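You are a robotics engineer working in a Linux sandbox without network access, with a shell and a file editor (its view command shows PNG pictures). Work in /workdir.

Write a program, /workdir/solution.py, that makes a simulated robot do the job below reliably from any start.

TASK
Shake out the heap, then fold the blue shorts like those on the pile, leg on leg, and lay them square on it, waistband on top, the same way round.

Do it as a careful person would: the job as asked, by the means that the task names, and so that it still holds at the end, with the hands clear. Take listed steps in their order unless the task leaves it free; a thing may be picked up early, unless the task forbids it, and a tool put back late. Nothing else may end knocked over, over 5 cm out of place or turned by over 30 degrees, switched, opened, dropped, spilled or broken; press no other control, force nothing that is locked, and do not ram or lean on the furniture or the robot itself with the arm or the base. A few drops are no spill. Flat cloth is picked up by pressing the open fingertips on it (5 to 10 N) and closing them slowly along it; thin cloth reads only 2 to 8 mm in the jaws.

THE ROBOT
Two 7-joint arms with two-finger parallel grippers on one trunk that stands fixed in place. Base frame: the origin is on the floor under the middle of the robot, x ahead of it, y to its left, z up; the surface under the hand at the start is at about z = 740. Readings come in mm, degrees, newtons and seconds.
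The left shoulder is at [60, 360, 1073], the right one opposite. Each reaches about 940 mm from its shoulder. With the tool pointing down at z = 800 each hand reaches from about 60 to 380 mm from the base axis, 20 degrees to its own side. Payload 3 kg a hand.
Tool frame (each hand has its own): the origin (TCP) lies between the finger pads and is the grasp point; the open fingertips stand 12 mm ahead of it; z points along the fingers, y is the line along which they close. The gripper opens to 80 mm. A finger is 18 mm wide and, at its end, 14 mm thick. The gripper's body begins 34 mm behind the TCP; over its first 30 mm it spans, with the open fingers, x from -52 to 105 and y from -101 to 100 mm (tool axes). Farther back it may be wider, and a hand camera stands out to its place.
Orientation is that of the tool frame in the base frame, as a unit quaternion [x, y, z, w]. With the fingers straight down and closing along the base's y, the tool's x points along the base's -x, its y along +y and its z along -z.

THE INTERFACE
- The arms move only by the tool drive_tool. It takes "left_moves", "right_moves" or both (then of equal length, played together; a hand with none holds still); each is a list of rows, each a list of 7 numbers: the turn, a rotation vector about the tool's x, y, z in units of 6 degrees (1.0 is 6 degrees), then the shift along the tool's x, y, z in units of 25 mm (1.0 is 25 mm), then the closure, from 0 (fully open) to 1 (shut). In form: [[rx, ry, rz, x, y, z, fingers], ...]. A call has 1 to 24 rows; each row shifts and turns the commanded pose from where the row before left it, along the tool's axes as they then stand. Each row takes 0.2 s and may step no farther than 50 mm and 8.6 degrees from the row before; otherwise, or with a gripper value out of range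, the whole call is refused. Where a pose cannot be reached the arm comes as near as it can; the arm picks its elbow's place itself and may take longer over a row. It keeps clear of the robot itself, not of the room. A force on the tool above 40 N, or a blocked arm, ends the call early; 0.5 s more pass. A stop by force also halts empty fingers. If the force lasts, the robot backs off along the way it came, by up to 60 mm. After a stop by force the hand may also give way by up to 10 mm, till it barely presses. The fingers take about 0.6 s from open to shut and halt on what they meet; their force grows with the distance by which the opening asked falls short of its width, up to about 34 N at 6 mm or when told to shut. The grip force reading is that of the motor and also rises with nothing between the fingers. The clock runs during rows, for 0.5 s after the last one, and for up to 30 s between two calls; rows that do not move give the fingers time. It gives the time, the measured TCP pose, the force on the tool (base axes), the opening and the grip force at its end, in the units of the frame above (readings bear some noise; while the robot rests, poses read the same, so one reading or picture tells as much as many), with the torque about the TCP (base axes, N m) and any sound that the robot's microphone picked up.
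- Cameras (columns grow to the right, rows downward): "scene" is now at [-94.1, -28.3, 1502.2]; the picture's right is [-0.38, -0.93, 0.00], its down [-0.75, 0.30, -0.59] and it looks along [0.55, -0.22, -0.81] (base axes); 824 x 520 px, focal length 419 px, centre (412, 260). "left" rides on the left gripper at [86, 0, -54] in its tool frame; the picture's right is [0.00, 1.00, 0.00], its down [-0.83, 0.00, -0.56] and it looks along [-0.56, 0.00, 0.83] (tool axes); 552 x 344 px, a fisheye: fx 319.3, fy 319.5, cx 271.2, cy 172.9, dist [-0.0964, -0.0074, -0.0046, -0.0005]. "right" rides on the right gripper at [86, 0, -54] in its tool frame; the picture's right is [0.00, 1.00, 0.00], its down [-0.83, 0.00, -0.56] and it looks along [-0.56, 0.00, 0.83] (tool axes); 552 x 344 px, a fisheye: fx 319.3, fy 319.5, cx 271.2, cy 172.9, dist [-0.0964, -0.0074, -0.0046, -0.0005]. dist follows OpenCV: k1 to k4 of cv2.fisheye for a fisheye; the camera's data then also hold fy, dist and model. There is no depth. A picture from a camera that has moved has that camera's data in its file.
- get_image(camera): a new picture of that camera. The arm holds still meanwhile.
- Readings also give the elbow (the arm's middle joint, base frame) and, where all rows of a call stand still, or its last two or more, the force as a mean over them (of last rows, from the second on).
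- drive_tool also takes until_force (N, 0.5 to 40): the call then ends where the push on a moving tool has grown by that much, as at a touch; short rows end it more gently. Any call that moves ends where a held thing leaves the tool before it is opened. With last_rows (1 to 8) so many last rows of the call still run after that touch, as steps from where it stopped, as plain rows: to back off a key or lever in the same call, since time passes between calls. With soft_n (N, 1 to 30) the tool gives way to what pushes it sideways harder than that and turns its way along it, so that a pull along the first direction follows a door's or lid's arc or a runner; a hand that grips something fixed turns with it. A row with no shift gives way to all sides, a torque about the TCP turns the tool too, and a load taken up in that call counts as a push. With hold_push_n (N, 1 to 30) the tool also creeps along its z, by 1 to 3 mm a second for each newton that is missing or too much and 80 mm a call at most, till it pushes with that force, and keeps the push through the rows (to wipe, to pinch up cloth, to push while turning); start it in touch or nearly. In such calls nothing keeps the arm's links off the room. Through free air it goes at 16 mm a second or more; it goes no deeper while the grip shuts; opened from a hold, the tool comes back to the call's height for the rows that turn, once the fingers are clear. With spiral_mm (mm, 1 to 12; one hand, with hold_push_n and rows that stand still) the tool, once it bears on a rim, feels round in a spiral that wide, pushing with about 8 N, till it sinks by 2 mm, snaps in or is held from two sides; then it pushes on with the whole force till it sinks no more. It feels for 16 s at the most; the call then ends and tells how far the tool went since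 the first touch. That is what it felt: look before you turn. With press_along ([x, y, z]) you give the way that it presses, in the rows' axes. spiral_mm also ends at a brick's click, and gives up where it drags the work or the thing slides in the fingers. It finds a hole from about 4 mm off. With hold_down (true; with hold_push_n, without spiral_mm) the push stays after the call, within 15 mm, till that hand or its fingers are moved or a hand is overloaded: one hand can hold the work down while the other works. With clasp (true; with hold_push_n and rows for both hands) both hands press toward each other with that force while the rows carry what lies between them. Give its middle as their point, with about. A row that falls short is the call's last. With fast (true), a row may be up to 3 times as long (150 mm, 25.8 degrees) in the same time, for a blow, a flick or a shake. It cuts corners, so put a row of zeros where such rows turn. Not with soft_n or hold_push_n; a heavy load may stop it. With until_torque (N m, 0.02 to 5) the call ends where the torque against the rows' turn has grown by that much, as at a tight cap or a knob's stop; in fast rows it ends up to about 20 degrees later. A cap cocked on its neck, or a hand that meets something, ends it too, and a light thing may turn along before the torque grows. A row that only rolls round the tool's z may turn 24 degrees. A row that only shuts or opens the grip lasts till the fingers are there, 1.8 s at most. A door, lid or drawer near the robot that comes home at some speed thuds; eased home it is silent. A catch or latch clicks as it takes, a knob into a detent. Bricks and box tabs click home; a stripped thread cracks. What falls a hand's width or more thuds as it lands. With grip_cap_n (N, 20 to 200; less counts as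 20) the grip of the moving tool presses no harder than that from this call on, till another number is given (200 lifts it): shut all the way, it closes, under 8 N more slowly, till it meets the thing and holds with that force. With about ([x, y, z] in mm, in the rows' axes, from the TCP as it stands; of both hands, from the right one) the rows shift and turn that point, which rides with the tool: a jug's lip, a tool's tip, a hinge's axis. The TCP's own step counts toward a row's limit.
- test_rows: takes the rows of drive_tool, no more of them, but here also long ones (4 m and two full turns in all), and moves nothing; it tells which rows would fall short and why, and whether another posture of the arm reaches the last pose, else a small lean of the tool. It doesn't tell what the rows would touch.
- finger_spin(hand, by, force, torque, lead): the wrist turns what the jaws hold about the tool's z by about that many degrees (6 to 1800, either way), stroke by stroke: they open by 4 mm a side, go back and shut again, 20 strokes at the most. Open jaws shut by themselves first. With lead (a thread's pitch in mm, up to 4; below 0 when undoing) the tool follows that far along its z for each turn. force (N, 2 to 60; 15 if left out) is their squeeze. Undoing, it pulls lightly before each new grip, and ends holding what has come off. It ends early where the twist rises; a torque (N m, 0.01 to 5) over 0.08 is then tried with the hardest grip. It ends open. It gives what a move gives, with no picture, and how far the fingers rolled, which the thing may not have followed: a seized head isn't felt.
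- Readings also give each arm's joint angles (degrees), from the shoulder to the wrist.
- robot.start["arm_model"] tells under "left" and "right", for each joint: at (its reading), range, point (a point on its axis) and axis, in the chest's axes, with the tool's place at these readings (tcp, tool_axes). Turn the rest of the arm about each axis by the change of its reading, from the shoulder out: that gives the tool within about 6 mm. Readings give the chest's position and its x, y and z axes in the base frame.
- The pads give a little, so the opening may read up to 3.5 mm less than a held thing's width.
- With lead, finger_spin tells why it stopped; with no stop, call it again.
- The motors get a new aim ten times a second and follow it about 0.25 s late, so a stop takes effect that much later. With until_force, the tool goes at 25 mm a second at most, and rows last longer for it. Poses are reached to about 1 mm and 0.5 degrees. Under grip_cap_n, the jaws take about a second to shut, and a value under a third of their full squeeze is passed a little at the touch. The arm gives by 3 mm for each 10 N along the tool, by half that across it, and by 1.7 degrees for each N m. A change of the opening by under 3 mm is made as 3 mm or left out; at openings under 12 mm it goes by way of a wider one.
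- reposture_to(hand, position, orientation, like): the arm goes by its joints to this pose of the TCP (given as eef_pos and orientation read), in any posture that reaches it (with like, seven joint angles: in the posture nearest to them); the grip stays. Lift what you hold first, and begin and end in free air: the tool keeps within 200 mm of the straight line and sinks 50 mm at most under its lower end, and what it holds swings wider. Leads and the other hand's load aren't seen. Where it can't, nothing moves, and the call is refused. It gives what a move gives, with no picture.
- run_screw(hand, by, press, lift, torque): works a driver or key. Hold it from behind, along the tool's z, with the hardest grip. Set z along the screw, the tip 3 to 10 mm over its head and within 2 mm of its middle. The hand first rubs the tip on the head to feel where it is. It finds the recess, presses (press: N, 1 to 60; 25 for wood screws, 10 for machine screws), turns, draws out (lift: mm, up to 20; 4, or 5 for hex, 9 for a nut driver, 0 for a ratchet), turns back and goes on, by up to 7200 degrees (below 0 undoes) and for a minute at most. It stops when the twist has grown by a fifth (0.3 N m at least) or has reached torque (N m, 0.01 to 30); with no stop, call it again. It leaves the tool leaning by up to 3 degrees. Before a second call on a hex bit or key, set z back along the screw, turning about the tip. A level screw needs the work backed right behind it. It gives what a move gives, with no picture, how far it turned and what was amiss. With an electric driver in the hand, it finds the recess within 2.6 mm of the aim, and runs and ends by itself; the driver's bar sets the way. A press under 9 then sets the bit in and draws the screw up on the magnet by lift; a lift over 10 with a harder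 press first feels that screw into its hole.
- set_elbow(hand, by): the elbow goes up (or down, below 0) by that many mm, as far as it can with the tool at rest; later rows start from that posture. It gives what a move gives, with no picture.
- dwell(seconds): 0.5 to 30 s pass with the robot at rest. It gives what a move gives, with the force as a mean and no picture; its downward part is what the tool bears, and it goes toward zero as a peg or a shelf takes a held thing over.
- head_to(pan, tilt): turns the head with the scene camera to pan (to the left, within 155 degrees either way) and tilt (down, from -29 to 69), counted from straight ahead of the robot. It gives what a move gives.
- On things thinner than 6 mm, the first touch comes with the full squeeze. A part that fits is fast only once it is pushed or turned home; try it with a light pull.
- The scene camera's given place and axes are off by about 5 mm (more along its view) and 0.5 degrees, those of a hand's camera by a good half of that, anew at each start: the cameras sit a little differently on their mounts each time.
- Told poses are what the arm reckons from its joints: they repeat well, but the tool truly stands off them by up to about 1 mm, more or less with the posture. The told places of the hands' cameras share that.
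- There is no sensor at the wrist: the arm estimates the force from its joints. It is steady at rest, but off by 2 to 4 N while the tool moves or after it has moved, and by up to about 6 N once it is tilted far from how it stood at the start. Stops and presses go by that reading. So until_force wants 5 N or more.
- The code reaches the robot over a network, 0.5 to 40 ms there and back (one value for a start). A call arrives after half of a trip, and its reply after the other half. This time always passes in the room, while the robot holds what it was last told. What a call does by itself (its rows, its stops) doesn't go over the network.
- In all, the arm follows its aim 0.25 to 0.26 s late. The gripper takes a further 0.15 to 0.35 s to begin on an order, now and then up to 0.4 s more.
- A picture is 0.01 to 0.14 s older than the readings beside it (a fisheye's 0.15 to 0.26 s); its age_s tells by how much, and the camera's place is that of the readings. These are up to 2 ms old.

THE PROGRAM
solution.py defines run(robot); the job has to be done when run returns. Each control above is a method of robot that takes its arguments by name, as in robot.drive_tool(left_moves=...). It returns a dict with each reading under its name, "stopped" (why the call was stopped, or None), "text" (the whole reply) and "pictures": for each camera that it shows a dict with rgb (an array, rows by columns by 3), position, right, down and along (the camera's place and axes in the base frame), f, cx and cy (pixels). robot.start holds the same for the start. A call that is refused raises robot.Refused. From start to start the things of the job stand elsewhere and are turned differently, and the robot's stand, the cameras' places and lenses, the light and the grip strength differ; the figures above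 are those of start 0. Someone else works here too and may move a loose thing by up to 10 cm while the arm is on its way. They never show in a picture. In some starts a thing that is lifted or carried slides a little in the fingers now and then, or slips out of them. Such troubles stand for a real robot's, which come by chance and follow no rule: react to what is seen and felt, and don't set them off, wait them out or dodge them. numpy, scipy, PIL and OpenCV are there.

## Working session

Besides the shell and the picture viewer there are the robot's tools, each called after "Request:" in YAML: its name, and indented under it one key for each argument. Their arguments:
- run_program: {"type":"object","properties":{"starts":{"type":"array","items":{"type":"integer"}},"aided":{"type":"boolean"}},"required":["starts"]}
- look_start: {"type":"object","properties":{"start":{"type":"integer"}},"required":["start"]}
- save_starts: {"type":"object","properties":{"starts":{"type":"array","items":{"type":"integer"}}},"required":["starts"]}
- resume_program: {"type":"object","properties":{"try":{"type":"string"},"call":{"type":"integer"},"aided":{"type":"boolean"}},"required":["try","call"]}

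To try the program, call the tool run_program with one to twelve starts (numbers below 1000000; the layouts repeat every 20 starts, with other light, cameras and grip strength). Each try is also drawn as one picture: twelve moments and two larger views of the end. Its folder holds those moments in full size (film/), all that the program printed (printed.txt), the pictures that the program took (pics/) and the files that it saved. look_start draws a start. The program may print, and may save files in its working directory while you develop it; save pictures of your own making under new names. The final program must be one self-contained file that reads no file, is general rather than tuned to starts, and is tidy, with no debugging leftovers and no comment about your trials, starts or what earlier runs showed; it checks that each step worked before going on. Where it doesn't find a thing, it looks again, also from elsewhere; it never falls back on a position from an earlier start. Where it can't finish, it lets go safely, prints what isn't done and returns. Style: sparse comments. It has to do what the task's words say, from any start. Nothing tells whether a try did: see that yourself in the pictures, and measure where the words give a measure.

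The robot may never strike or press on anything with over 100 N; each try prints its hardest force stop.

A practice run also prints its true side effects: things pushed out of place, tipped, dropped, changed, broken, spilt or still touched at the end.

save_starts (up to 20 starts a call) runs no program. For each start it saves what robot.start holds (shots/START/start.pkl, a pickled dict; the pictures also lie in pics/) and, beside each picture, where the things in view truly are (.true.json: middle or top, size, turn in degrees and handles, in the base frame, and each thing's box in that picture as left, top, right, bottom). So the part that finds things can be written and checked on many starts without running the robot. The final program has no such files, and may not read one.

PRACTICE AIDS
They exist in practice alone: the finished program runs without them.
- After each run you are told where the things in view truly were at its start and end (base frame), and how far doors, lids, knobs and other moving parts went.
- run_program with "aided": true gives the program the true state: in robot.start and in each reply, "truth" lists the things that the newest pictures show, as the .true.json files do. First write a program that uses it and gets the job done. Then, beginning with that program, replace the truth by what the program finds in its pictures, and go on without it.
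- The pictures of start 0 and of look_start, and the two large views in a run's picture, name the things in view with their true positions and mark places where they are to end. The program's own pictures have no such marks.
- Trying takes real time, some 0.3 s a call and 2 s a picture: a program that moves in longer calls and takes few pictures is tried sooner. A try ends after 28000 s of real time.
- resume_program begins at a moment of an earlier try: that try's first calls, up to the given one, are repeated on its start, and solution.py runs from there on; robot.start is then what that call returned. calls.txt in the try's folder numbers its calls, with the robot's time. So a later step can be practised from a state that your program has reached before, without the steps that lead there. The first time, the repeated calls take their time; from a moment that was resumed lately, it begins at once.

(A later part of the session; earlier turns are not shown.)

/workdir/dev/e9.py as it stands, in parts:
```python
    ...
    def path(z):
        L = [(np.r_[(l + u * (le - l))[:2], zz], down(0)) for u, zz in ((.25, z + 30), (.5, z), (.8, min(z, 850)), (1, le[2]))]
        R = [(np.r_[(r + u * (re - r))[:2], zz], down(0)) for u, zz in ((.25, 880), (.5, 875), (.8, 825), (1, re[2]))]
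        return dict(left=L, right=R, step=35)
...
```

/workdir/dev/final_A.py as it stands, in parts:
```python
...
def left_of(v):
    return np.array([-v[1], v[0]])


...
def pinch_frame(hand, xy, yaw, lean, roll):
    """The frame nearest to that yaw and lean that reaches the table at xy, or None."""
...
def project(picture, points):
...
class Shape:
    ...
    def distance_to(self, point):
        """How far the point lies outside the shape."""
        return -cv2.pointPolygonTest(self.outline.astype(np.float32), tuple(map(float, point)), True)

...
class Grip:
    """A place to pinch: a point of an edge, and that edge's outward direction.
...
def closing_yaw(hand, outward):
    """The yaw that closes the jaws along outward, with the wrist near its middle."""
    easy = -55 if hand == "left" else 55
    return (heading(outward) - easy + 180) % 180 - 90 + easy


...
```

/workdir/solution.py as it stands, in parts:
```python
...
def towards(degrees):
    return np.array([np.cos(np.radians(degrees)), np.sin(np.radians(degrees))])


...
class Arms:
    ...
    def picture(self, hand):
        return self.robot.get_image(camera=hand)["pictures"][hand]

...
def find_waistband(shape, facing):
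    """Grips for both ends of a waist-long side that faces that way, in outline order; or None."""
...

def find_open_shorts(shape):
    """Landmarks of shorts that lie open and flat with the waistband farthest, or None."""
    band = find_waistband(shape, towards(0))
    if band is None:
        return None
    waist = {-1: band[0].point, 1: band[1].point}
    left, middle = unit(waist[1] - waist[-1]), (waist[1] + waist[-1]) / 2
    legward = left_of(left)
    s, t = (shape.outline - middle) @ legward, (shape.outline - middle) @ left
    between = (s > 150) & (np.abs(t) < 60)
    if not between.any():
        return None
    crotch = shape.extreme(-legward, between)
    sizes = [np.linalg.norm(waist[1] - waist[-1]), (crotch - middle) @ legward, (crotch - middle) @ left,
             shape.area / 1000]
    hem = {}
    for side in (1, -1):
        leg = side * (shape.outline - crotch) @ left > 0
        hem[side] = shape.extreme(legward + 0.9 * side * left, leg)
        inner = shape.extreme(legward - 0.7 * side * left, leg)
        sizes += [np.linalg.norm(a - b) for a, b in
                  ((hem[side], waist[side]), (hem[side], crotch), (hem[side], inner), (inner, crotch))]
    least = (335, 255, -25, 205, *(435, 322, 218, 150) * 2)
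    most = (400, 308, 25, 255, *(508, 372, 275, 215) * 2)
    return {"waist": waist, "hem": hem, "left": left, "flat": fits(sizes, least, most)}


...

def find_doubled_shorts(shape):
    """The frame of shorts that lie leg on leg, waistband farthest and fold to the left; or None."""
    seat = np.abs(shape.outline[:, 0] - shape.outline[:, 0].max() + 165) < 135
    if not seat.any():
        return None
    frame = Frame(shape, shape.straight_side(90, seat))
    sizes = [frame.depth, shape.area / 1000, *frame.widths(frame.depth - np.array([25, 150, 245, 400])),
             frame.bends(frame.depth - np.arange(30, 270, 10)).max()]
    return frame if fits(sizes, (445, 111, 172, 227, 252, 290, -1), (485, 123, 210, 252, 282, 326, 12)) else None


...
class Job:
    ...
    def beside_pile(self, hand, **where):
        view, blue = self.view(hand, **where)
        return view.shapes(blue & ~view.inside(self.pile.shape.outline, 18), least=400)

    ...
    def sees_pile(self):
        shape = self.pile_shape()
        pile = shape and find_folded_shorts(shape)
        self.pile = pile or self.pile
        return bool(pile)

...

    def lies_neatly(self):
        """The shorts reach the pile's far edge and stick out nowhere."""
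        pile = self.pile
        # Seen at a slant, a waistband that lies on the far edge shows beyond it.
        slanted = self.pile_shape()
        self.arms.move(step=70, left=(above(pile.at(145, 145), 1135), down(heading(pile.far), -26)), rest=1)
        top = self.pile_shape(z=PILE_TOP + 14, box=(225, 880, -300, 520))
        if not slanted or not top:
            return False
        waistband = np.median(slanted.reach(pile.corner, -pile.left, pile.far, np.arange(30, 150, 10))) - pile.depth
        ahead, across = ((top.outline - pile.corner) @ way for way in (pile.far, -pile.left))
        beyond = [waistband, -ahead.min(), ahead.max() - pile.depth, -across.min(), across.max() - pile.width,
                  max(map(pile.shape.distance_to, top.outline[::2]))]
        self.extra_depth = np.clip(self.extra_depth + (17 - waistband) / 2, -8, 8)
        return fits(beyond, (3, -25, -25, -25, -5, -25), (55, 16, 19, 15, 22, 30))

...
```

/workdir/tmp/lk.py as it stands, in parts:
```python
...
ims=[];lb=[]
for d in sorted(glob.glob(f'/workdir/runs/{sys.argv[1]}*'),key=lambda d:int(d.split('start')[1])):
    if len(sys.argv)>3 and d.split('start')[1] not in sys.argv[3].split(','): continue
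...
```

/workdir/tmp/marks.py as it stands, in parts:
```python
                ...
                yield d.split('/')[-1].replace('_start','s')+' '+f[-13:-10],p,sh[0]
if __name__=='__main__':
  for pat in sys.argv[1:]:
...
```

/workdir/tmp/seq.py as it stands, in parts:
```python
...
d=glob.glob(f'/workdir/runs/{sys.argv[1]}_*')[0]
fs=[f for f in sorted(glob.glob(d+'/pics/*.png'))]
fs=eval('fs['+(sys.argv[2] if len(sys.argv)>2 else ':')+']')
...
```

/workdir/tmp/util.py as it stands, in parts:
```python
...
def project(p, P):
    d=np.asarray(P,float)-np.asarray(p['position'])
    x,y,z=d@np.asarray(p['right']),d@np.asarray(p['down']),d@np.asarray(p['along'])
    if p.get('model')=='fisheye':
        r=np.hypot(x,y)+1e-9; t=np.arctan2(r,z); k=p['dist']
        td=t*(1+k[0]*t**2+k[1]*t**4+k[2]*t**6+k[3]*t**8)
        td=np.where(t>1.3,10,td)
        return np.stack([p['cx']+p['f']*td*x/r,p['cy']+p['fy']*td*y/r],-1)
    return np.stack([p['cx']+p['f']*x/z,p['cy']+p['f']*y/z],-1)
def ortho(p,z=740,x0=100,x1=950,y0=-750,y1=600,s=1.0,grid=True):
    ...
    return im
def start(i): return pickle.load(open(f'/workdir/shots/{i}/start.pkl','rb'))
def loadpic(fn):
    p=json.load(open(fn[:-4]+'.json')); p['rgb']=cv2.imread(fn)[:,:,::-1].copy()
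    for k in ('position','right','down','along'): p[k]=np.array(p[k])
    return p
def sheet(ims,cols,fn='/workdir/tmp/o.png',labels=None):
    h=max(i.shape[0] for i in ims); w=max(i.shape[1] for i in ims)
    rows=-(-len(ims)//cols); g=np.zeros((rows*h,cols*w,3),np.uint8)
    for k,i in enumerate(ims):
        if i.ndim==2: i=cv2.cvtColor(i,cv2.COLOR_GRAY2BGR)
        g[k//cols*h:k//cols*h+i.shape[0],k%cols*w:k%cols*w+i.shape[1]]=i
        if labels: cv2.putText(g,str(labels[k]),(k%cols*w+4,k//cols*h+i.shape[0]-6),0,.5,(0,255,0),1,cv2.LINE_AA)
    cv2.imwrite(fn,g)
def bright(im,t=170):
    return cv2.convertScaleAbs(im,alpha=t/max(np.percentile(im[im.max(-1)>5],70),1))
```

```bash
cd /workdir/tmp; cat > replay.py <<'E'
import sys,glob,re,os,pickle
sys.path.insert(0,'/workdir')
from util import *
import solution as S
rec={}
_f=S.fits
def fits(s,a,b):
    s=np.array(s,float); bad=~(np.less(a,s)&np.less(s,b))
    rec[sys._getframe(1).f_code.co_name]='['+' '.join(f'{v:.0f}'+'*'*int(k) for v,k in zip(s,bad))+']'; return _f(s,a,b)
S.fits=fits
class R:
    class Refused(Exception): pass
    def __init__(s): s.start=start(0); s.q=[]
    def get_image(s,camera): return {'pictures':{camera:s.q.pop(0)}}
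def events(d):
    r=R(); j=S.Job(r); j.arms.move=lambda **k:None
    fs=[f for f in sorted(glob.glob(d+'/pics/*.png'),key=lambda f:int(os.path.basename(f).split('_')[0])) if 'scene' not in f and not os.path.basename(f).startswith('000')]
    park=None; last=None
    for f in fs:
        p=loadpic(f); n=os.path.basename(f)[:-4]; z=p['position'][2]
        if 'left' in n and z>1170 and p['along'][2]>-.9:
            park=p
            if j.pile is None: r.q=[p]; j.sees_pile()
        elif 'left' in n and z>1190 and p['along'][2]<-.97:
            if last=='end': continue
            r.q=[park,p]; ok=j.lies_neatly(); last='end'
            yield n,'END',rec['lies_neatly']+('' if ok else 'REJ'),p,j
            continue
        elif 'right' in n and z>1290:
            r.q=[p]; sh=j.beside_pile('right'); rec.clear(); txt='none'
            if sh:
                s=sh[0]; m=S.find_open_shorts(s); db=S.find_doubled_shorts(s); txt=f'{s.area/1000:.0f}'
                if m and s.area>170000: txt+=' open'+rec['find_open_shorts']
                elif 95000<s.area<135000 and rec.get('find_doubled_shorts','').count('*')<6 and '-999' not in rec['find_doubled_shorts']: txt+=' dbl'+rec['find_doubled_shorts']
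                elif s.area>120000:
                    b=S.find_waistband(s,S.towards(180))
                    if b: txt+=' band'+str(np.round([b[0].point,b[1].point]).astype(int).tolist()).replace(' ','')
            yield n,'look',txt,p,j
        last=None
if __name__=='__main__':
  for d in sorted(glob.glob(f'/workdir/runs/{sys.argv[1]}*'),key=lambda d:int(d.split('start')[1])):
    if len(sys.argv)>2 and d.split('start')[1] not in sys.argv[2].split(','): continue
    ev=[e[:4] for e in events(d)]
    pickle.dump(ev,open(f'/tmp/ev_{os.path.basename(d)}.pkl','wb'))
    print(os.path.basename(d),' | '.join(('\n   ' if ('open' in t or k=='END') else '')+f"{n.split('_')[0]}:{'END' if k=='END' else ''}{t}" for n,k,t,p in ev))
E
python3 replay.py 031
```

```text
031_start102 003:47 | 044:50 | 084:163 band[[354,-252],[443,-611]] | 109:130 | 164:165 band[[316,-183],[406,-547]] | 
   189:232 open[379 286 -2 232 477 347 237 191 481 348 256 181] | 210:120 dbl[466 120 192 244 272 314 2] | 
   235:END[13 9 -1 -8 31* 32*]REJ | 250:48 | 318:142 | 341:180 band[[326,-78],[296,-447]] | 344:181 band[[327,-78],[296,-446]] | 347:181 band[[328,-78],[297,-448]] | 380:103 | 383:70 | 432:153 | 455:186 band[[303,-109],[295,-478]] | 
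   478:230 open[376 288 0 230 477 342 238 186 480 348 245 188] | 499:119 dbl[474 119 192 238 270 316 4] | 
   521:END[10 -3 -2 -1 11 25]
031_start104 003:45 | 063:140 | 090:188 band[[296,-119],[291,-480]] | 
   115:229 open[365 290 -5 229 490 350 252 184 488 346 250 183] | 136:116 dbl[460 116 186 242 274 314 6] | 
   161:END[16 13 8 -5 22* 25]REJ
031_start106 003:45 | 065:131 | 092:177 band[[286,-137],[321,-503]] | 
   117:219 open[342 279 -18 219 481 348 246 187 487 329 234 190] | 140:116 dbl[464 116 183 234 265 303 4] | 
   166:END[17 11 13 2 16 16]
031_start107 003:48 | 064:177 band[[344,-76],[312,-436]] | 
   096:224 open[364 281 -5 224 473 332 231 186 480 340 248 187] | 119:116 dbl[461 116 189 241 262 294 5] | 
   146:END[5 8 -1 0 9 11]
031_start108 003:44 | 063:135 band[[383,-302],[618,-596]] | 089:181 | 145:187 band[[305,-58],[286,-419]] | 148:188 band[[307,-61],[288,-419]] | 252:160 band[[470,4],[350,-342]] | 262:158 band[[474,5],[360,-339]] | 312:100 | 316:100 | 320:100 | 324:100 | 328:100 | 332:100 | 336:100 | 340:100
031_start109 003:43 | 079:53 | 144:55 | 197:194 | 220:138 | 235:63 | 285:137 | 307:187 band[[281,-114],[284,-475]] | 329:51 | 378:121 band[[400,-294],[621,-590]] | 400:173 | 449:192 band[[316,-75],[322,-420]] | 
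   477:219 open[349 276 -12 219 475 339 246 180 477 344 247 185] | 497:117 dbl[457 117 183 244 272 307 2] | 
   521:END[26 2 11 -8 19 21]
031_start110 003:48 | 063:186 band[[291,-138],[316,-487]] | 
   089:209 open[358 283 -8 209 477 346 243 187 470 311* 209* 183] | 161:150 | 185:166 band[[410,-56],[344,-415]] | 
   208:227 open[363 285 1 227 476 340 237 181 474 349 253 184] | 228:116 dbl[464 116 186 239 262 300 3] | 
   253:END[19 8 6 -0 -7* 11]REJ | 268:49 | 320:191 band[[292,-116],[300,-484]] | 
   351:227 open[364 287 -9 227 479 344 250 180 475 340 253 173] | 371:117 dbl[461 117 190 245 271 314 7] | 
   395:END[33 23* 16 -8 10 25]REJ | 413:47 | 478:138 band[[450,32],[398,-258]] | 501:179 | 533:136 | 555:153 band[[351,-277],[477,-616]] | 587:165 band[[311,-128],[336,-486]] | 
   610:220 open[370 280 -4 220 468 318* 224 181 474 341 244 184] | 642:146 band[[388,-312],[571,-663]] | 664:52 | 711:177 band[[311,-167],[375,-541]] | 
   732:226 open[371 281 -2 226 477 345 249 184 469 338 240 180] | 752:116 dbl[466 116 187 236 269 322 6] | 
   774:END[16 12 -1 -4 22 25]
031_start111 003:48 | 067:172 band[[277,-132],[296,-486]] | 
   094:220 open[343 281 -16 220 477 344 241 186 493 337 240 189] | 117:114 dbl[465 114 182 229 257 290 3] | 
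   142:END[25 8 13 -4 16 18]
031_start121 003:45 | 064:139 | 090:185 band[[285,-94],[281,-460]] | 093:186 band[[291,-96],[286,-462]] | 096:185 band[[289,-96],[285,-462]] | 151:139 | 176:183 band[[297,-112],[294,-466]] | 
   212:202 open[336 282 10 202* 475 309* 204* 181 474 331 235 186] | 263:178 band[[336,-77],[326,-425]] | 
   285:219 open[358 280 -0 219 459 339 238 185 487 335 227 191] | 307:110 dbl[465 110* 187 223* 251* 304 3] | 382:190 band[[297,-162],[306,-513]] | 
   404:218 open[363 281 0 218 473 326 225 182 477 345 244 184] | 431:115 dbl[459 115 188 240 267 303 6] | 
   455:END[19 3 7 -6 16 17]
031_start123 003:49 | 065:190 band[[277,-91],[288,-456]] | 068:191 band[[279,-93],[290,-458]] | 
   110:221 open[349 282 -12 221 480 342 241 182 489 341 255 192] | 132:118 dbl[472 118 184 233 259 288* 3] | 219:174 band[[401,-91],[330,-415]] | 
   243:221 open[350 286 -23 221 482 341 240 181 477 342 248 192] | 264:117 dbl[467 117 185 238 269 301 4] | 
   289:END[34 -3 17 -5 9 16]
031_start125 003:43 | 062:123 | 089:157 band[[316,-141],[349,-475]] | 
   115:216 open[343 274 -10 216 468 337 242 179 476 343 249 183] | 137:114 dbl[456 114 177 239 271 310 4] | 
   163:END[31 4 21* 6 8 21]REJ | 179:47 | 241:151 band[[458,-65],[372,-402]] | 
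   264:219 open[347 282 -6 219 466 331 242 177 473 343 248 185] | 
   275:220 open[349 281 -4 220 465 331 240 179 475 343 247 187] | 403:58 | 476:120 | 498:158 band[[304,-134],[321,-435]] | 
   521:200 open[297* 284 -22 200* 466 322* 246 165 486 297* 206* 175] | 588:75 | 611:135 | 674:144 band[[381,-244],[468,-544]] | 697:103 | 745:155 band[[359,-231],[452,-565]] | 767:110 | 814:137 | 836:164 band[[295,-116],[316,-466]] | 
   858:212 open[355 280 -15 212 471 345 248 179 481 328 228 183] | 877:110 dbl[463 110* 180 223* 254 295 4] | 928:151 band[[454,-13],[336,-334]] | 950:146 | 999:181 band[[301,-102],[295,-453]] | 
   1022:205 open[344 282 -5 205 457 309* 209* 184 476 350 246 183] | 1069:166 band[[401,-55],[337,-411]] | 
   1091:208 open[356 282 -4 208 471 327 221 178 479 333 238 183] | 1111:110 dbl[463 110* 182 223* 252 282* 6] | 1158:105 | 1180:160 band[[240,-208],[284,-463]] | 1183:164 band[[243,-211],[288,-463]] | 1216:151
031_start139 003:44 | 065:148 | 091:177 band[[307,-82],[281,-453]] | 094:178 band[[311,-82],[282,-453]] | 097:178 band[[310,-82],[281,-453]] | 152:146 | 177:172 band[[301,-129],[324,-496]] | 
   201:225 open[359 280 -6 225 475 345 253 179 479 344 246 188] | 222:114 dbl[469 114 193 230 259 305 2] | 
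   246:END[14 1 9 5 -8* 10]REJ | 261:59 | 312:137 band[[572,-5],[420,-342]] | 335:163 | 384:146 | 406:185 band[[297,-116],[296,-472]] | 
   441:225 open[352 278 2 225 471 348 253 182 483 345 251 185] | 461:114 dbl[463 114 180 235 267 312 4] | 
   484:END[25 14 17 -3 16 19]
```

```bash
cd /workdir/tmp; cat > show.py <<'E'
import sys,pickle
from util import *
ims=[];lb=[]
for a in sys.argv[1:]:
    name,_,sel=a.partition('@')
    ev=[e for e in pickle.load(open(f'/tmp/ev_{name}.pkl','rb')) if e[1]=='look']
    if sel: ev=eval('ev['+sel+']')
    for n,k,t,p in ev:
        ims.append(bright(ortho(p,748,210,870,-680,120,2.9,False),150)); lb.append(name[-3:]+' '+n[:4]+' '+t[:8])
sheet(ims,7,labels=lb)
E
python3 show.py 031_start125 031_start108@:9
```

```text
(no output)
```

View /workdir/tmp/o.png

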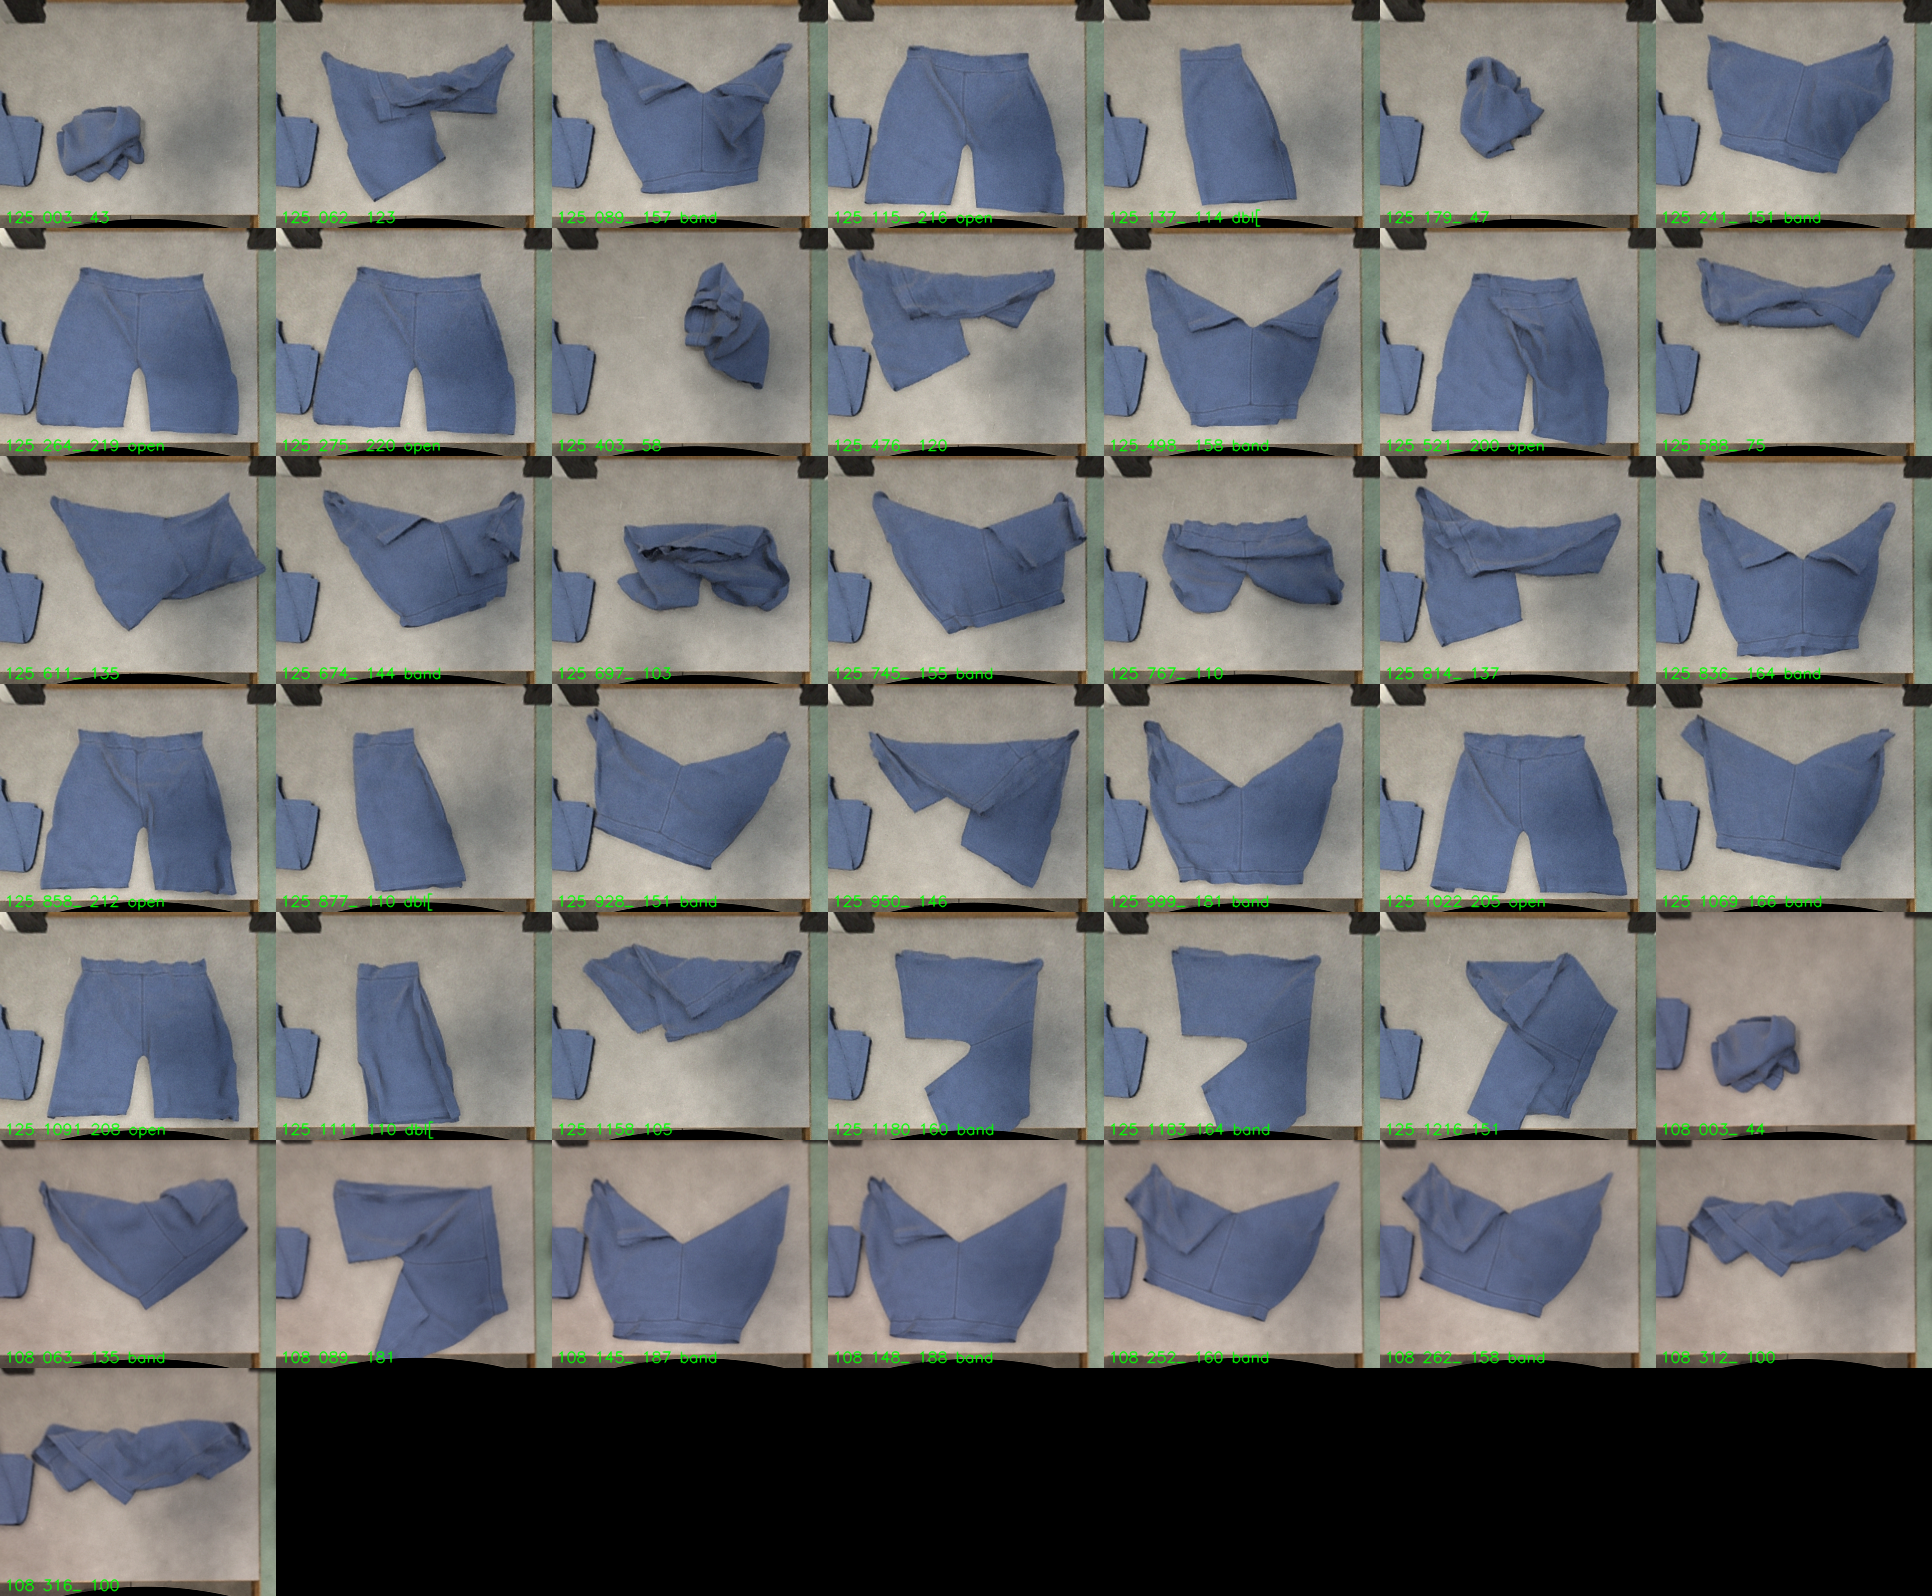

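```bash
cd /workdir/tmp; cat > merged.py <<'E'
from replay import *
for d,ns in (('031_start108',range(305,318)),('031_start125',range(268,278))):
    for f in sorted(glob.glob(f'/workdir/runs/{d}/pics/*left.png')):
        if int(os.path.basename(f).split('_')[0]) in ns:
            r=R(); j=S.Job(r); r.q=[loadpic(f)]
            print(d,os.path.basename(f),j.sees_pile(),j.pile and (round(j.pile.depth),round(j.pile.width),round(j.pile.shape.area)))
E
python3 merged.py
cat > truth.py <<'E'
import numpy as np
T={ # pile middle, turn, h0,h1,w1,w0, band middle
'030_112':((537,194),-76,[[615,74,787],[582,73,777],[685,220,797],[665,214,788],[620,365,791]],-4),
'030_113':((560,153),-95,[[555,-8,772],[581,-15,780],[704,109,782],[702,113,796],[710,290,785]],16),
'030_114':((550,202),-82,[[588,57,775],[636,66,784],[686,179,782],[689,207,787],[661,367,773]],6),
'030_115':((518,186),-100,[[540,18,783],[506,31,774],[659,152,792],[658,138,777],[679,317,785]],4),
'030_116':((501,239),-88,[[541,85,778],[501,73,771],[646,220,798],[639,216,788],[626,389,790]],9),
'030_117':((498,180),-89,[[543,48,775],[560,40,801],[638,154,781],[642,168,789],[627,347,775]],-1),
'030_118':((559,146),-98,[[548,-13,775],[583,-6,791],[696,120,785],[688,115,795],[702,290,785]],6),
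'030_119':((551,195),-90,[[584,21,762],[619,87,776],[698,197,797],[694,160,793],[688,342,772]],11),
'030_100':((558,233),-88,[[593,84,794],[571,86,786],[702,218,798],[699,204,781],[688,387,779]],17),
'030_101':((498,197),-79,[[583,58,791],[563,56,773],[644,204,809],[633,208,789],[605,372,788]],1),
'030_103':((548,245),-86,[[573,90,780],[594,89,777],[672,243,785],[673,234,792],[641,411,780]],16),
'030_105':((475,155),-93,[[518,-23,774],[503,0,773],[613,124,795],[602,98,782],[619,280,781]],19),
'031_102':((510,204),-77,[[586,62,772],[618,66,782],[641,192,787],[641,225,795],[596,371,775]],11),
'031_104':((499,202),-79,[[559,29,756],[537,49,769],[634,209,812],[643,188,785],[607,366,778]],22),
'031_106':((499,172),-100,[[517,6,771],[483,34,773],[643,142,793],[633,125,785],[644,301,776]],16),
'031_107':((492,219),-98,[[500,72,773],[516,49,775],[612,159,782],[620,182,788],[638,344,775]],9),
'031_109':((567,196),-81,[[634,29,753],[605,52,774],[713,205,795],[705,185,791],[669,357,782]],19),
'031_110':((532,216),-93,[[525,61,772],[561,39,770],[665,156,778],[662,194,798],[668,353,774]],22),
'031_111':((462,190),-85,[[507,31,758],[487,55,779],[597,200,815],[598,164,794],[588,336,787]],16),
'031_121':((498,197),-79,[[576,38,774],[553,68,773],[640,204,797],[636,181,779],[607,358,781]],16),
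'031_123':((548,244),-86,[[615,95,769],[594,111,785],[697,243,803],[686,204,786],[687,379,781]],9),
'031_139':((551,195),-90,[[534,38,758],[574,24,773],[694,166,783],[696,188,795],[689,345,773]],16),
}
for k,(c,t,P,m) in T.items():
    a=np.radians(t+90); far=np.array([np.cos(a),np.sin(a)]); left=np.array([-far[1],far[0]]); P=np.array(P,float); d=P[:,:2]-c
    A,B=d@far,-d@left
    print(k,'hem past right edge %3.0f %3.0f (meas %3d) z %3.0f %3.0f| waist past far %3.0f %3.0f mid %3.0f | mid past left %3.0f | dh %.0f dw %.0f'%(B[0]-158.5,B[1]-158.5,m,P[0,2],P[1,2],A[2]-139,A[3]-139,A[4]-139,-B[4]-158.5,np.linalg.norm(d[0]-d[1]),np.linalg.norm(d[2]-d[3])))
E
python3 truth.py; python3 -c "
import json
t=json.load(open('/workdir/shots/5/pics/000_scene.true.json'))['things']
for x in t: print(x)" | cut -c1-500; grep -n "move_pair(\[(4[0-9]*, -290" /workdir/runs/027_start40/solution.py; grep -n "shake_and_lay" /workdir/runs/027_start40/solution.py | head
```

```text
031_start108 311_left.png True (269, 828, 151666)
031_start108 313_left.png True (269, 831, 151988)
031_start108 315_left.png True (269, 819, 150122)
031_start108 317_left.png True (269, 819, 150104)
031_start125 270_left.png False None
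031_start125 274_left.png True (270, 781, 226332)
030_112 hem past right edge -23 -30 (meas  -4) z 787 777| waist past far  11 -10 mid -17 | mid past left -13 | dh 33 dw 21
030_113 hem past right edge   2   7 (meas  16) z 772 780| waist past far   8   6 mid  -2 | mid past left  -9 | dh 27 dw 4
030_114 hem past right edge -10 -12 (meas   6) z 775 784| waist past far  -8  -1 mid  -6 | mid past left -11 | dh 49 dw 28
030_115 hem past right edge   3  -4 (meas   4) z 783 774| waist past far   6   7 mid  -3 | mid past left  -2 | dh 36 dw 14
030_116 hem past right edge  -3   7 (meas   9) z 778 771| waist past far   5  -2 mid  -9 | mid past left -13 | dh 42 dw 8
030_117 hem past right edge -26 -17 (meas  -1) z 775 801| waist past far   1   5 mid  -7 | mid past left   6 | dh 19 dw 15
030_118 hem past right edge   0 -11 (meas   6) z 775 791| waist past far   0  -7 mid -17 | mid past left   4 | dh 36 dw 9
030_119 hem past right edge  16 -50 (meas  11) z 762 776| waist past far   8   4 mid  -2 | mid past left -12 | dh 75 dw 37
030_100 hem past right edge  -8 -11 (meas  17) z 794 786| waist past far   4   1 mid  -4 | mid past left  -9 | dh 22 dw 14
030_101 hem past right edge  -6  -8 (meas   1) z 791 773| waist past far   6  -4 mid  -1 | mid past left  -7 | dh 20 dw 12
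030_103 hem past right edge  -2   0 (meas  16) z 780 777| waist past far -15 -15 mid -35 | mid past left   1 | dh 21 dw 9
030_105 hem past right edge  17  -5 (meas  19) z 774 773| waist past far   0  -9 mid  -2 | mid past left -26 | dh 27 dw 28
031_102 hem past right edge  -3   0 (meas  11) z 772 782| waist past far -14  -7 mid -18 | mid past left -15 | dh 32 dw 33
031_104 hem past right edge  23  -1 (meas  22) z 756 769| waist past far  -5  -0 mid  -2 | mid past left -18 | dh 30 dw 23
031_106 hem past right edge   2 -20 (meas  16) z 771 773| waist past far   8   1 mid -19 | mid past left  -6 | dh 44 dw 20
031_107 hem past right edge -14   7 (meas   9) z 773 775| waist past far -12  -7 mid -12 | mid past left -14 | dh 28 dw 24
031_109 hem past right edge  17 -10 (meas  19) z 753 774| waist past far   7  -4 mid -13 | mid past left -15 | dh 37 dw 22
031_110 hem past right edge  -3  17 (meas  22) z 772 770| waist past far  -3  -8 mid -10 | mid past left -15 | dh 42 dw 38
031_111 hem past right edge   4 -22 (meas  16) z 758 779| waist past far  -4  -6 mid  -1 | mid past left -24 | dh 31 dw 36
031_121 hem past right edge  12 -21 (meas  16) z 774 773| waist past far   2  -7 mid  -1 | mid past left -21 | dh 38 dw 23
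031_123 hem past right edge  -5 -23 (meas   9) z 769 785| waist past far  10  -4 mid   9 | mid past left -34 | dh 26 dw 41
031_139 hem past right edge  -2  12 (meas  16) z 758 773| waist past far   4   6 mid  -1 | mid past left  -8 | dh 42 dw 22
{'name': 'blue work shorts', 'centre': [456.0, -186.0, 773.0], 'corners': [[375.0, -62.0, 743.0], [401.0, -291.0, 741.0], [549.0, -260.0, 774.0], [494.0, -37.0, 742.0]], 'top_z': 855.0, 'own_corners': [[502.0, -196.0, 741.0], [493.0, -67.0, 741.0], [388.0, -68.0, 745.0], [363.0, -216.0, 742.0]], 'lies_open': 0.18, 'neck': [436.0, -110.0, 741.0], 'box': [337, 219, 460, 321]}
{'name': 'folded work shorts', 'centre': [476.0, 155.0, 764.0], 'size': [317.0, 278.0, 16.0], 'yaw': -93.0, 'tilt': 0, 'foot_top_z': [756.0, 772.0], 'box': [160, 251, 320, 378]}
{'name': 'folded work shorts', 'centre': [465.0, 154.0, 748.0], 'size': [317.0, 278.0, 16.0], 'yaw': -95.0, 'tilt': 0, 'foot_top_z': [737.0, 758.0], 'box': [161, 255, 316, 378]}
636:        arms.move_pair([(430, -290, 1010), (farthest - 40, -290, 815), (farthest, -290, TOUCH + 9)], span)
623:    def shake_and_lay(self, widest, farthest):
748:            self.shake_and_lay(540, 755)
752:            self.shake_and_lay(385, 730)
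758:            self.shake_and_lay(540, 755)
761:        self.shake_and_lay(540, 755)
```

```bash
cd /workdir/tmp; cat > ends4.py <<'E'
from replay import *
ims=[];lb=[]
for d in sorted(glob.glob(f'/workdir/runs/{sys.argv[1]}*'),key=lambda d:int(d.split('start')[1])):
    ev=[e for e in pickle.load(open(f'/tmp/ev_{os.path.basename(d)}.pkl','rb')) if e[1]=='END']
    if not ev: continue
    r=R(); j=S.Job(r); r.q=[loadpic(sorted(glob.glob(d+'/pics/*left.png'))[1])]; j.sees_pile(); pile=j.pile
    for n,k,t,p in (ev if len(sys.argv)>2 else ev[-1:]):
        s=1.05; A,B=np.meshgrid(np.arange(320,-45,-s),np.arange(-50,350,s),indexing='ij')
        uv=project(p,np.dstack([pile.corner+A[...,None]*pile.far-B[...,None]*pile.left,np.full(A.shape,786)])).astype(np.float32)
        im=cv2.remap(np.ascontiguousarray(p['rgb'][:,:,::-1]),uv[...,0],uv[...,1],cv2.INTER_CUBIC)
        im=cv2.convertScaleAbs(im,alpha=165/np.median(im[100:250,100:250,0]))
        P=lambda a,b:(int((b+50)/s),int((320-a)/s))
        cv2.rectangle(im,P(-3,-2),P(275,315),(0,0,255),1)
        ims.append(im); lb.append(d.split('start')[-1]+' '+t)
sheet(ims,4,labels=lb)
E
python3 ends4.py 031 all
```

```text
(no output)
```

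View /workdir/tmp/o.png

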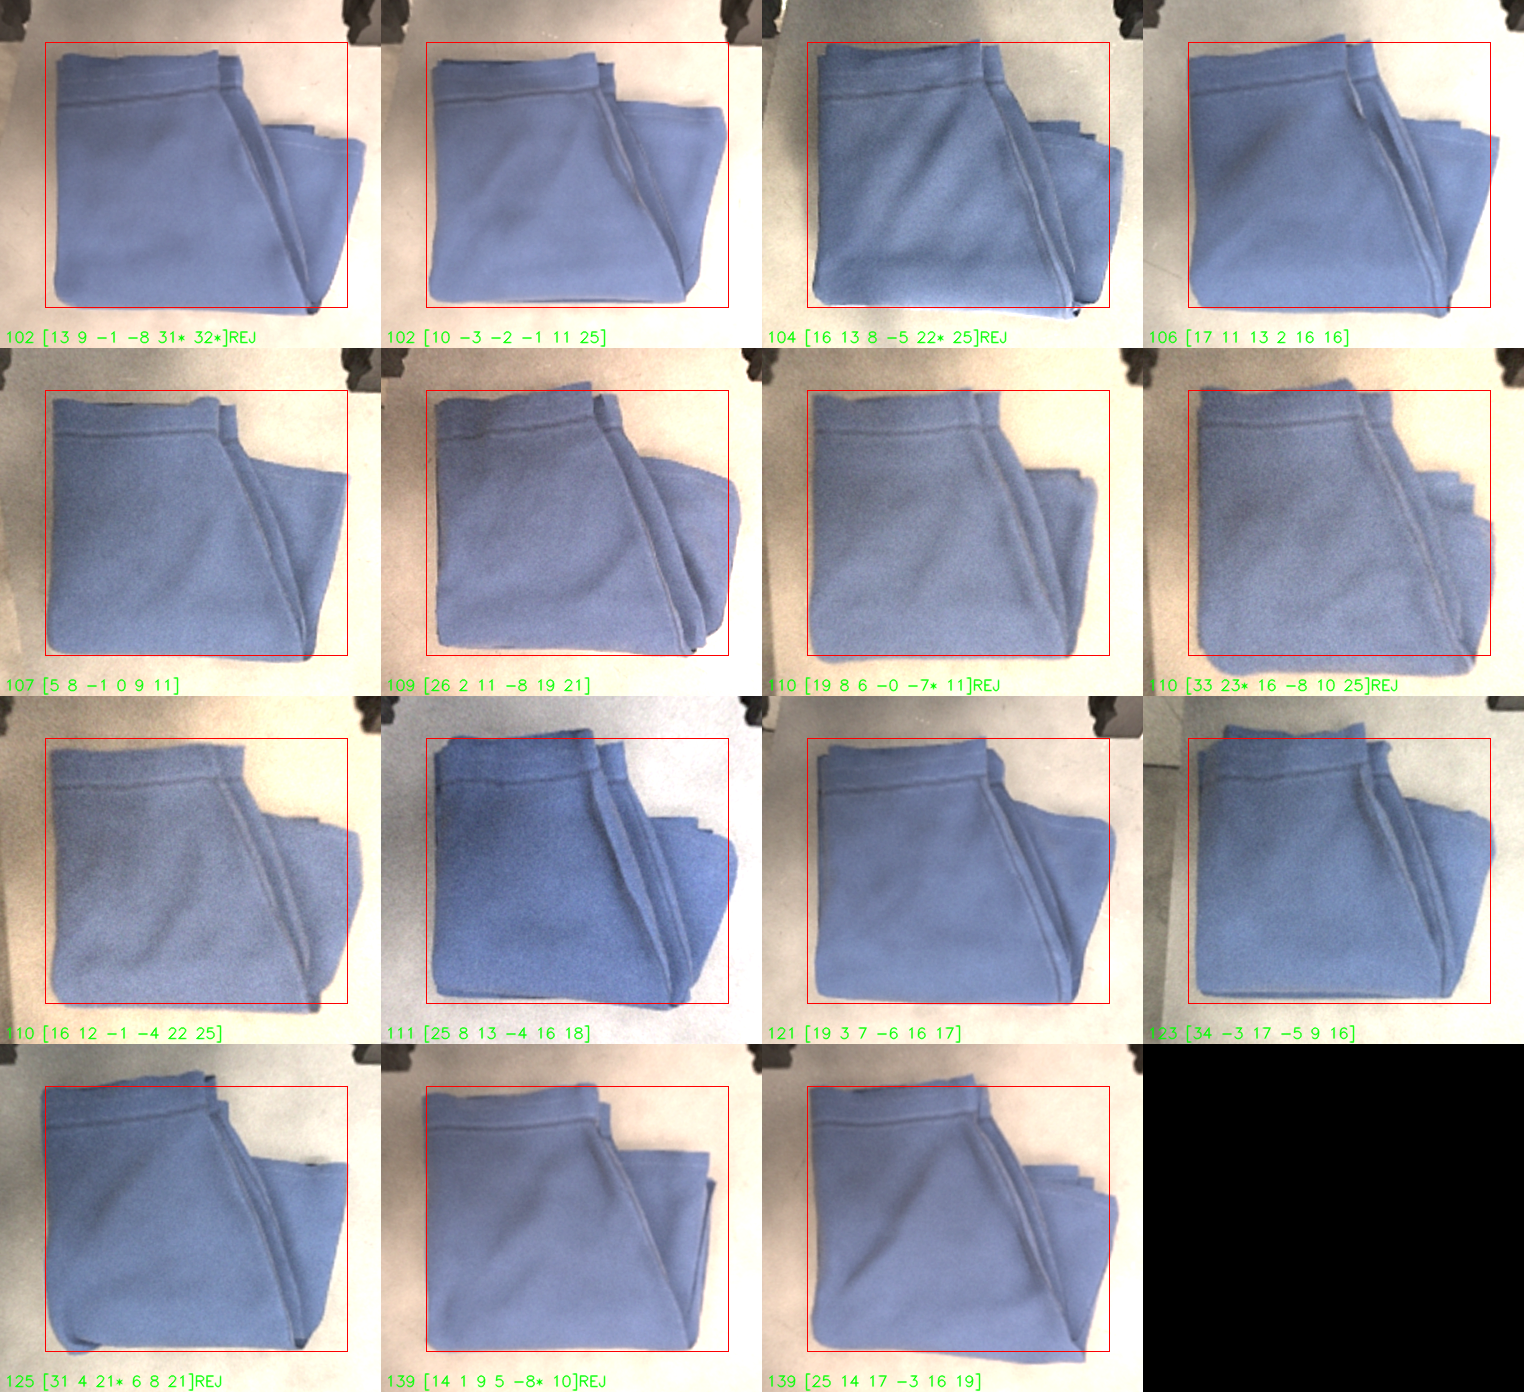

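```bash
cd /workdir/tmp; cat > reach2.py <<'E'
from replay import *
for y in (-400,-420,-440,-460,-480,-500):
    out=[]
    for tilt in (-8,0,8):
        o=S.towards(180+tilt)
        xs=[x for x in range(260,360,2) if S.pinch_frame('right',(x,y),S.closing_yaw('right',o),0,0) is not None]
        out.append(xs[0])
    print(y,out)
for h,y in (('left',0),('left',-20),('left',-45),('right',-560),('right',-590)):
    out=[]
    for way in (0,45,-45):
        o=S.towards(way)
        xs=[x for x in range(700,860,2) if S.pinch_frame(h,(x,y),S.closing_yaw(h,o),0,0) is not None]
        out.append(xs[-1])
    print(h,y,out)
# clearance of the hem pinch from the pile
for d in sorted(glob.glob('/workdir/runs/03[01]_*')):
    out=[]
    for n,k,t,p,j in events(d):
        if 'open' in t and '*' not in t:
            j.arms.robot.q=[p]; m=S.find_open_shorts(j.beside_pile('right')[0])
            g=S.Grip(m['hem'][1],m['left'],1); pt=g.point-22*S.left_of(g.outward)
            out.append(f"{n[:3]}:{pt.round().astype(int)}{j.pile.shape.distance_to(pt+g.outward*32):.0f}")
    print(d[-12:],' '.join(out))
E
python3 reach2.py; cd ../runs; grep -h "^look" 027_*/log.txt | grep -E "^look (tips|hems) 1[6-9]" | sed 's/ t=.*| / /' | head -30; grep -c "out of reach" 027_*/printed.txt
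```

```text
-400 [314, 312, 308]
-420 [308, 306, 304]
-440 [300, 298, 298]
-460 [292, 290, 290]
-480 [280, 280, 280]
-500 [268, 268, 268]
left 0 [788, 812, 776]
left -20 [788, 806, 776]
left -45 [788, 794, 776]
right -560 [788, 776, 826]
right -590 [788, 776, 826]
030_start100 093:[296  -2]156
030_start101 133:[291 -16]108 507:[326  11]64
030_start103 089:[299   6]143 229:[286   2]156 458:[317  13]123
030_start105 189:[307  26]26 390:[316  -6]27
030_start112 194:[303  -2]132
030_start113 090:[312  -6]106
030_start114 112:[307  19]121
030_start115 117:[312  10]73
030_start116 089:[294  -1]109 257:[292  -6]113
030_start117 153:[307  32]59
030_start118 094:[323   3]86
030_start119 089:[312   1]114
031_start102 189:[302  -1]107 478:[299  15]104
031_start104 115:[288   3]98
031_start106 117:[289  -5]72
031_start107 096:[310  -4]90
031_start108 
031_start109 477:[315  12]136
031_start110 208:[318  37]77 351:[324  29]76 732:[316  38]79
031_start111 094:[301 -13]54
031_start121 285:[323   9]67 404:[304 -19]96
031_start123 110:[311  -3]148 243:[343  20]107
031_start125 115:[307  10]28 264:[332  10]4 275:[333   7]5 858:[303   1]35 109:[301 -20]47
031_start139 201:[322  16]94 441:[291  -9]134
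look tips 160  [784 -538 768] [775 -19 760] [339 -162 755] [368 -507 756] o0.66 top781
look tips 172  [758 -561 756] [708 -9 741] [405 -36 755] [347 -400 749] o0.71 top773
look hems 188  [770 -534 764] [771 -36 747] [310 -154 746] [327 -517 750] o0.78 top775
look hems 189  [755 -555 757] [776 -34 752] [305 -133 751] [323 -504 749] o0.79 top776
look hems 185  [750 -595 751] [777 -10 756] [307 -113 755] [314 -477 758] o0.74 top774
look hems 175  [764 -572 762] [772 -1 750] [305 -112 754] [313 -474 747] o0.71 top774
look tips 189  [794 -20 765] [765 -567 748] [310 -461 747] [325 -84 753] o0.78 top775
look hems 189  [743 -18 759] [769 -575 760] [312 -492 741] [310 -112 750] o0.78 top775
look hems 162  [762 -11 752] [757 -565 751] [353 -502 748] [331 -121 741] o0.67 top776
look tips 164  [665 10 741] [761 -557 750] [341 -354 748] [471 -7 757] o0.66 top773
look hems 161  [666 -10 741] [346 -413 742] [761 -564 766] [578 -264 764] o0.64 top778
look tips 164  [708 -624 743] [711 33 758] [431 -129 755] [469 -495 762] o0.64 top786
look hems 185  [772 -567 754] [781 -5 759] [309 -91 755] [302 -459 754] o0.75 top775
look tips 169  [759 -557 755] [747 75 748] [426 -26 749] [356 -378 755] o0.68 top786
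look hems 182  [788 0 755] [753 -575 753] [316 -475 753] [314 -106 753] o0.74 top779
look hems 180  [733 -587 744] [771 -7 753] [313 -108 752] [325 -434 759] o0.74 top788
look hems 183  [708 -560 754] [783 -20 770] [329 -114 754] [323 -458 761] o0.75 top797
look hems 179  [740 -534 741] [784 -6 765] [321 -106 756] [310 -465 756] o0.73 top772
look tips 162  [780 -18 764] [662 -619 752] [452 -540 744] [364 -205 753] o0.66 top774
look tips 181  [743 -617 757] [768 21 757] [331 -177 756] [409 -538 748] o0.74 top772
look tips 178  [755 -498 742] [777 -36 747] [339 -172 756] [362 -505 741] o0.72 top788
look tips 170  [783 -9 752] [681 -592 780] [456 -571 743] [353 -215 756] o0.69 top792
look hems 182  [780 1 764] [756 -587 746] [333 -489 750] [316 -117 752] o0.74 top776
look hems 198  [757 -22 756] [759 -575 750] [330 -469 747] [326 -113 747] o0.79 top776
look hems 190  [745 -27 765] [766 -576 755] [331 -483 747] [332 -120 741] o0.76 top780
027_start40/printed.txt:0
027_start41/printed.txt:1
027_start42/printed.txt:0
027_start43/printed.txt:0
027_start44/printed.txt:0
027_start45/printed.txt:0
027_start46/printed.txt:0
027_start47/printed.txt:0
027_start48/printed.txt:0
027_start49/printed.txt:0
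027_start50/printed.txt:0
027_start51/printed.txt:0
```

```bash
cd /workdir/runs/031_start110; grep -v -E "^[0-9]+ [0-9.]+ s (drive_tool|get_image|set_elbow)$" calls.txt | head; ls pics | grep png | awk -F_ '$1>470 && $1<670' | sort -n | tr '\n' ' '; cd /workdir/tmp; python3 show.py 031_start110@10: 031_start109@:10 031_start102@:12
```

```text
276 547.6 s reposture_to
305 607.1 s reposture_to
425 835.5 s reposture_to
552 1088.3 s reposture_to
478_right.png 483_left.png 484_right.png 501_right.png 503_right.png 515_left.png 517_left.png 533_right.png 538_left.png 539_right.png 555_right.png 557_right.png 569_left.png 571_left.png 587_right.png 592_left.png 593_right.png 610_right.png 612_right.png 624_left.png 626_left.png 642_right.png 647_left.png 648_right.png 663_left.png 664_right.png 666_right.png 
```

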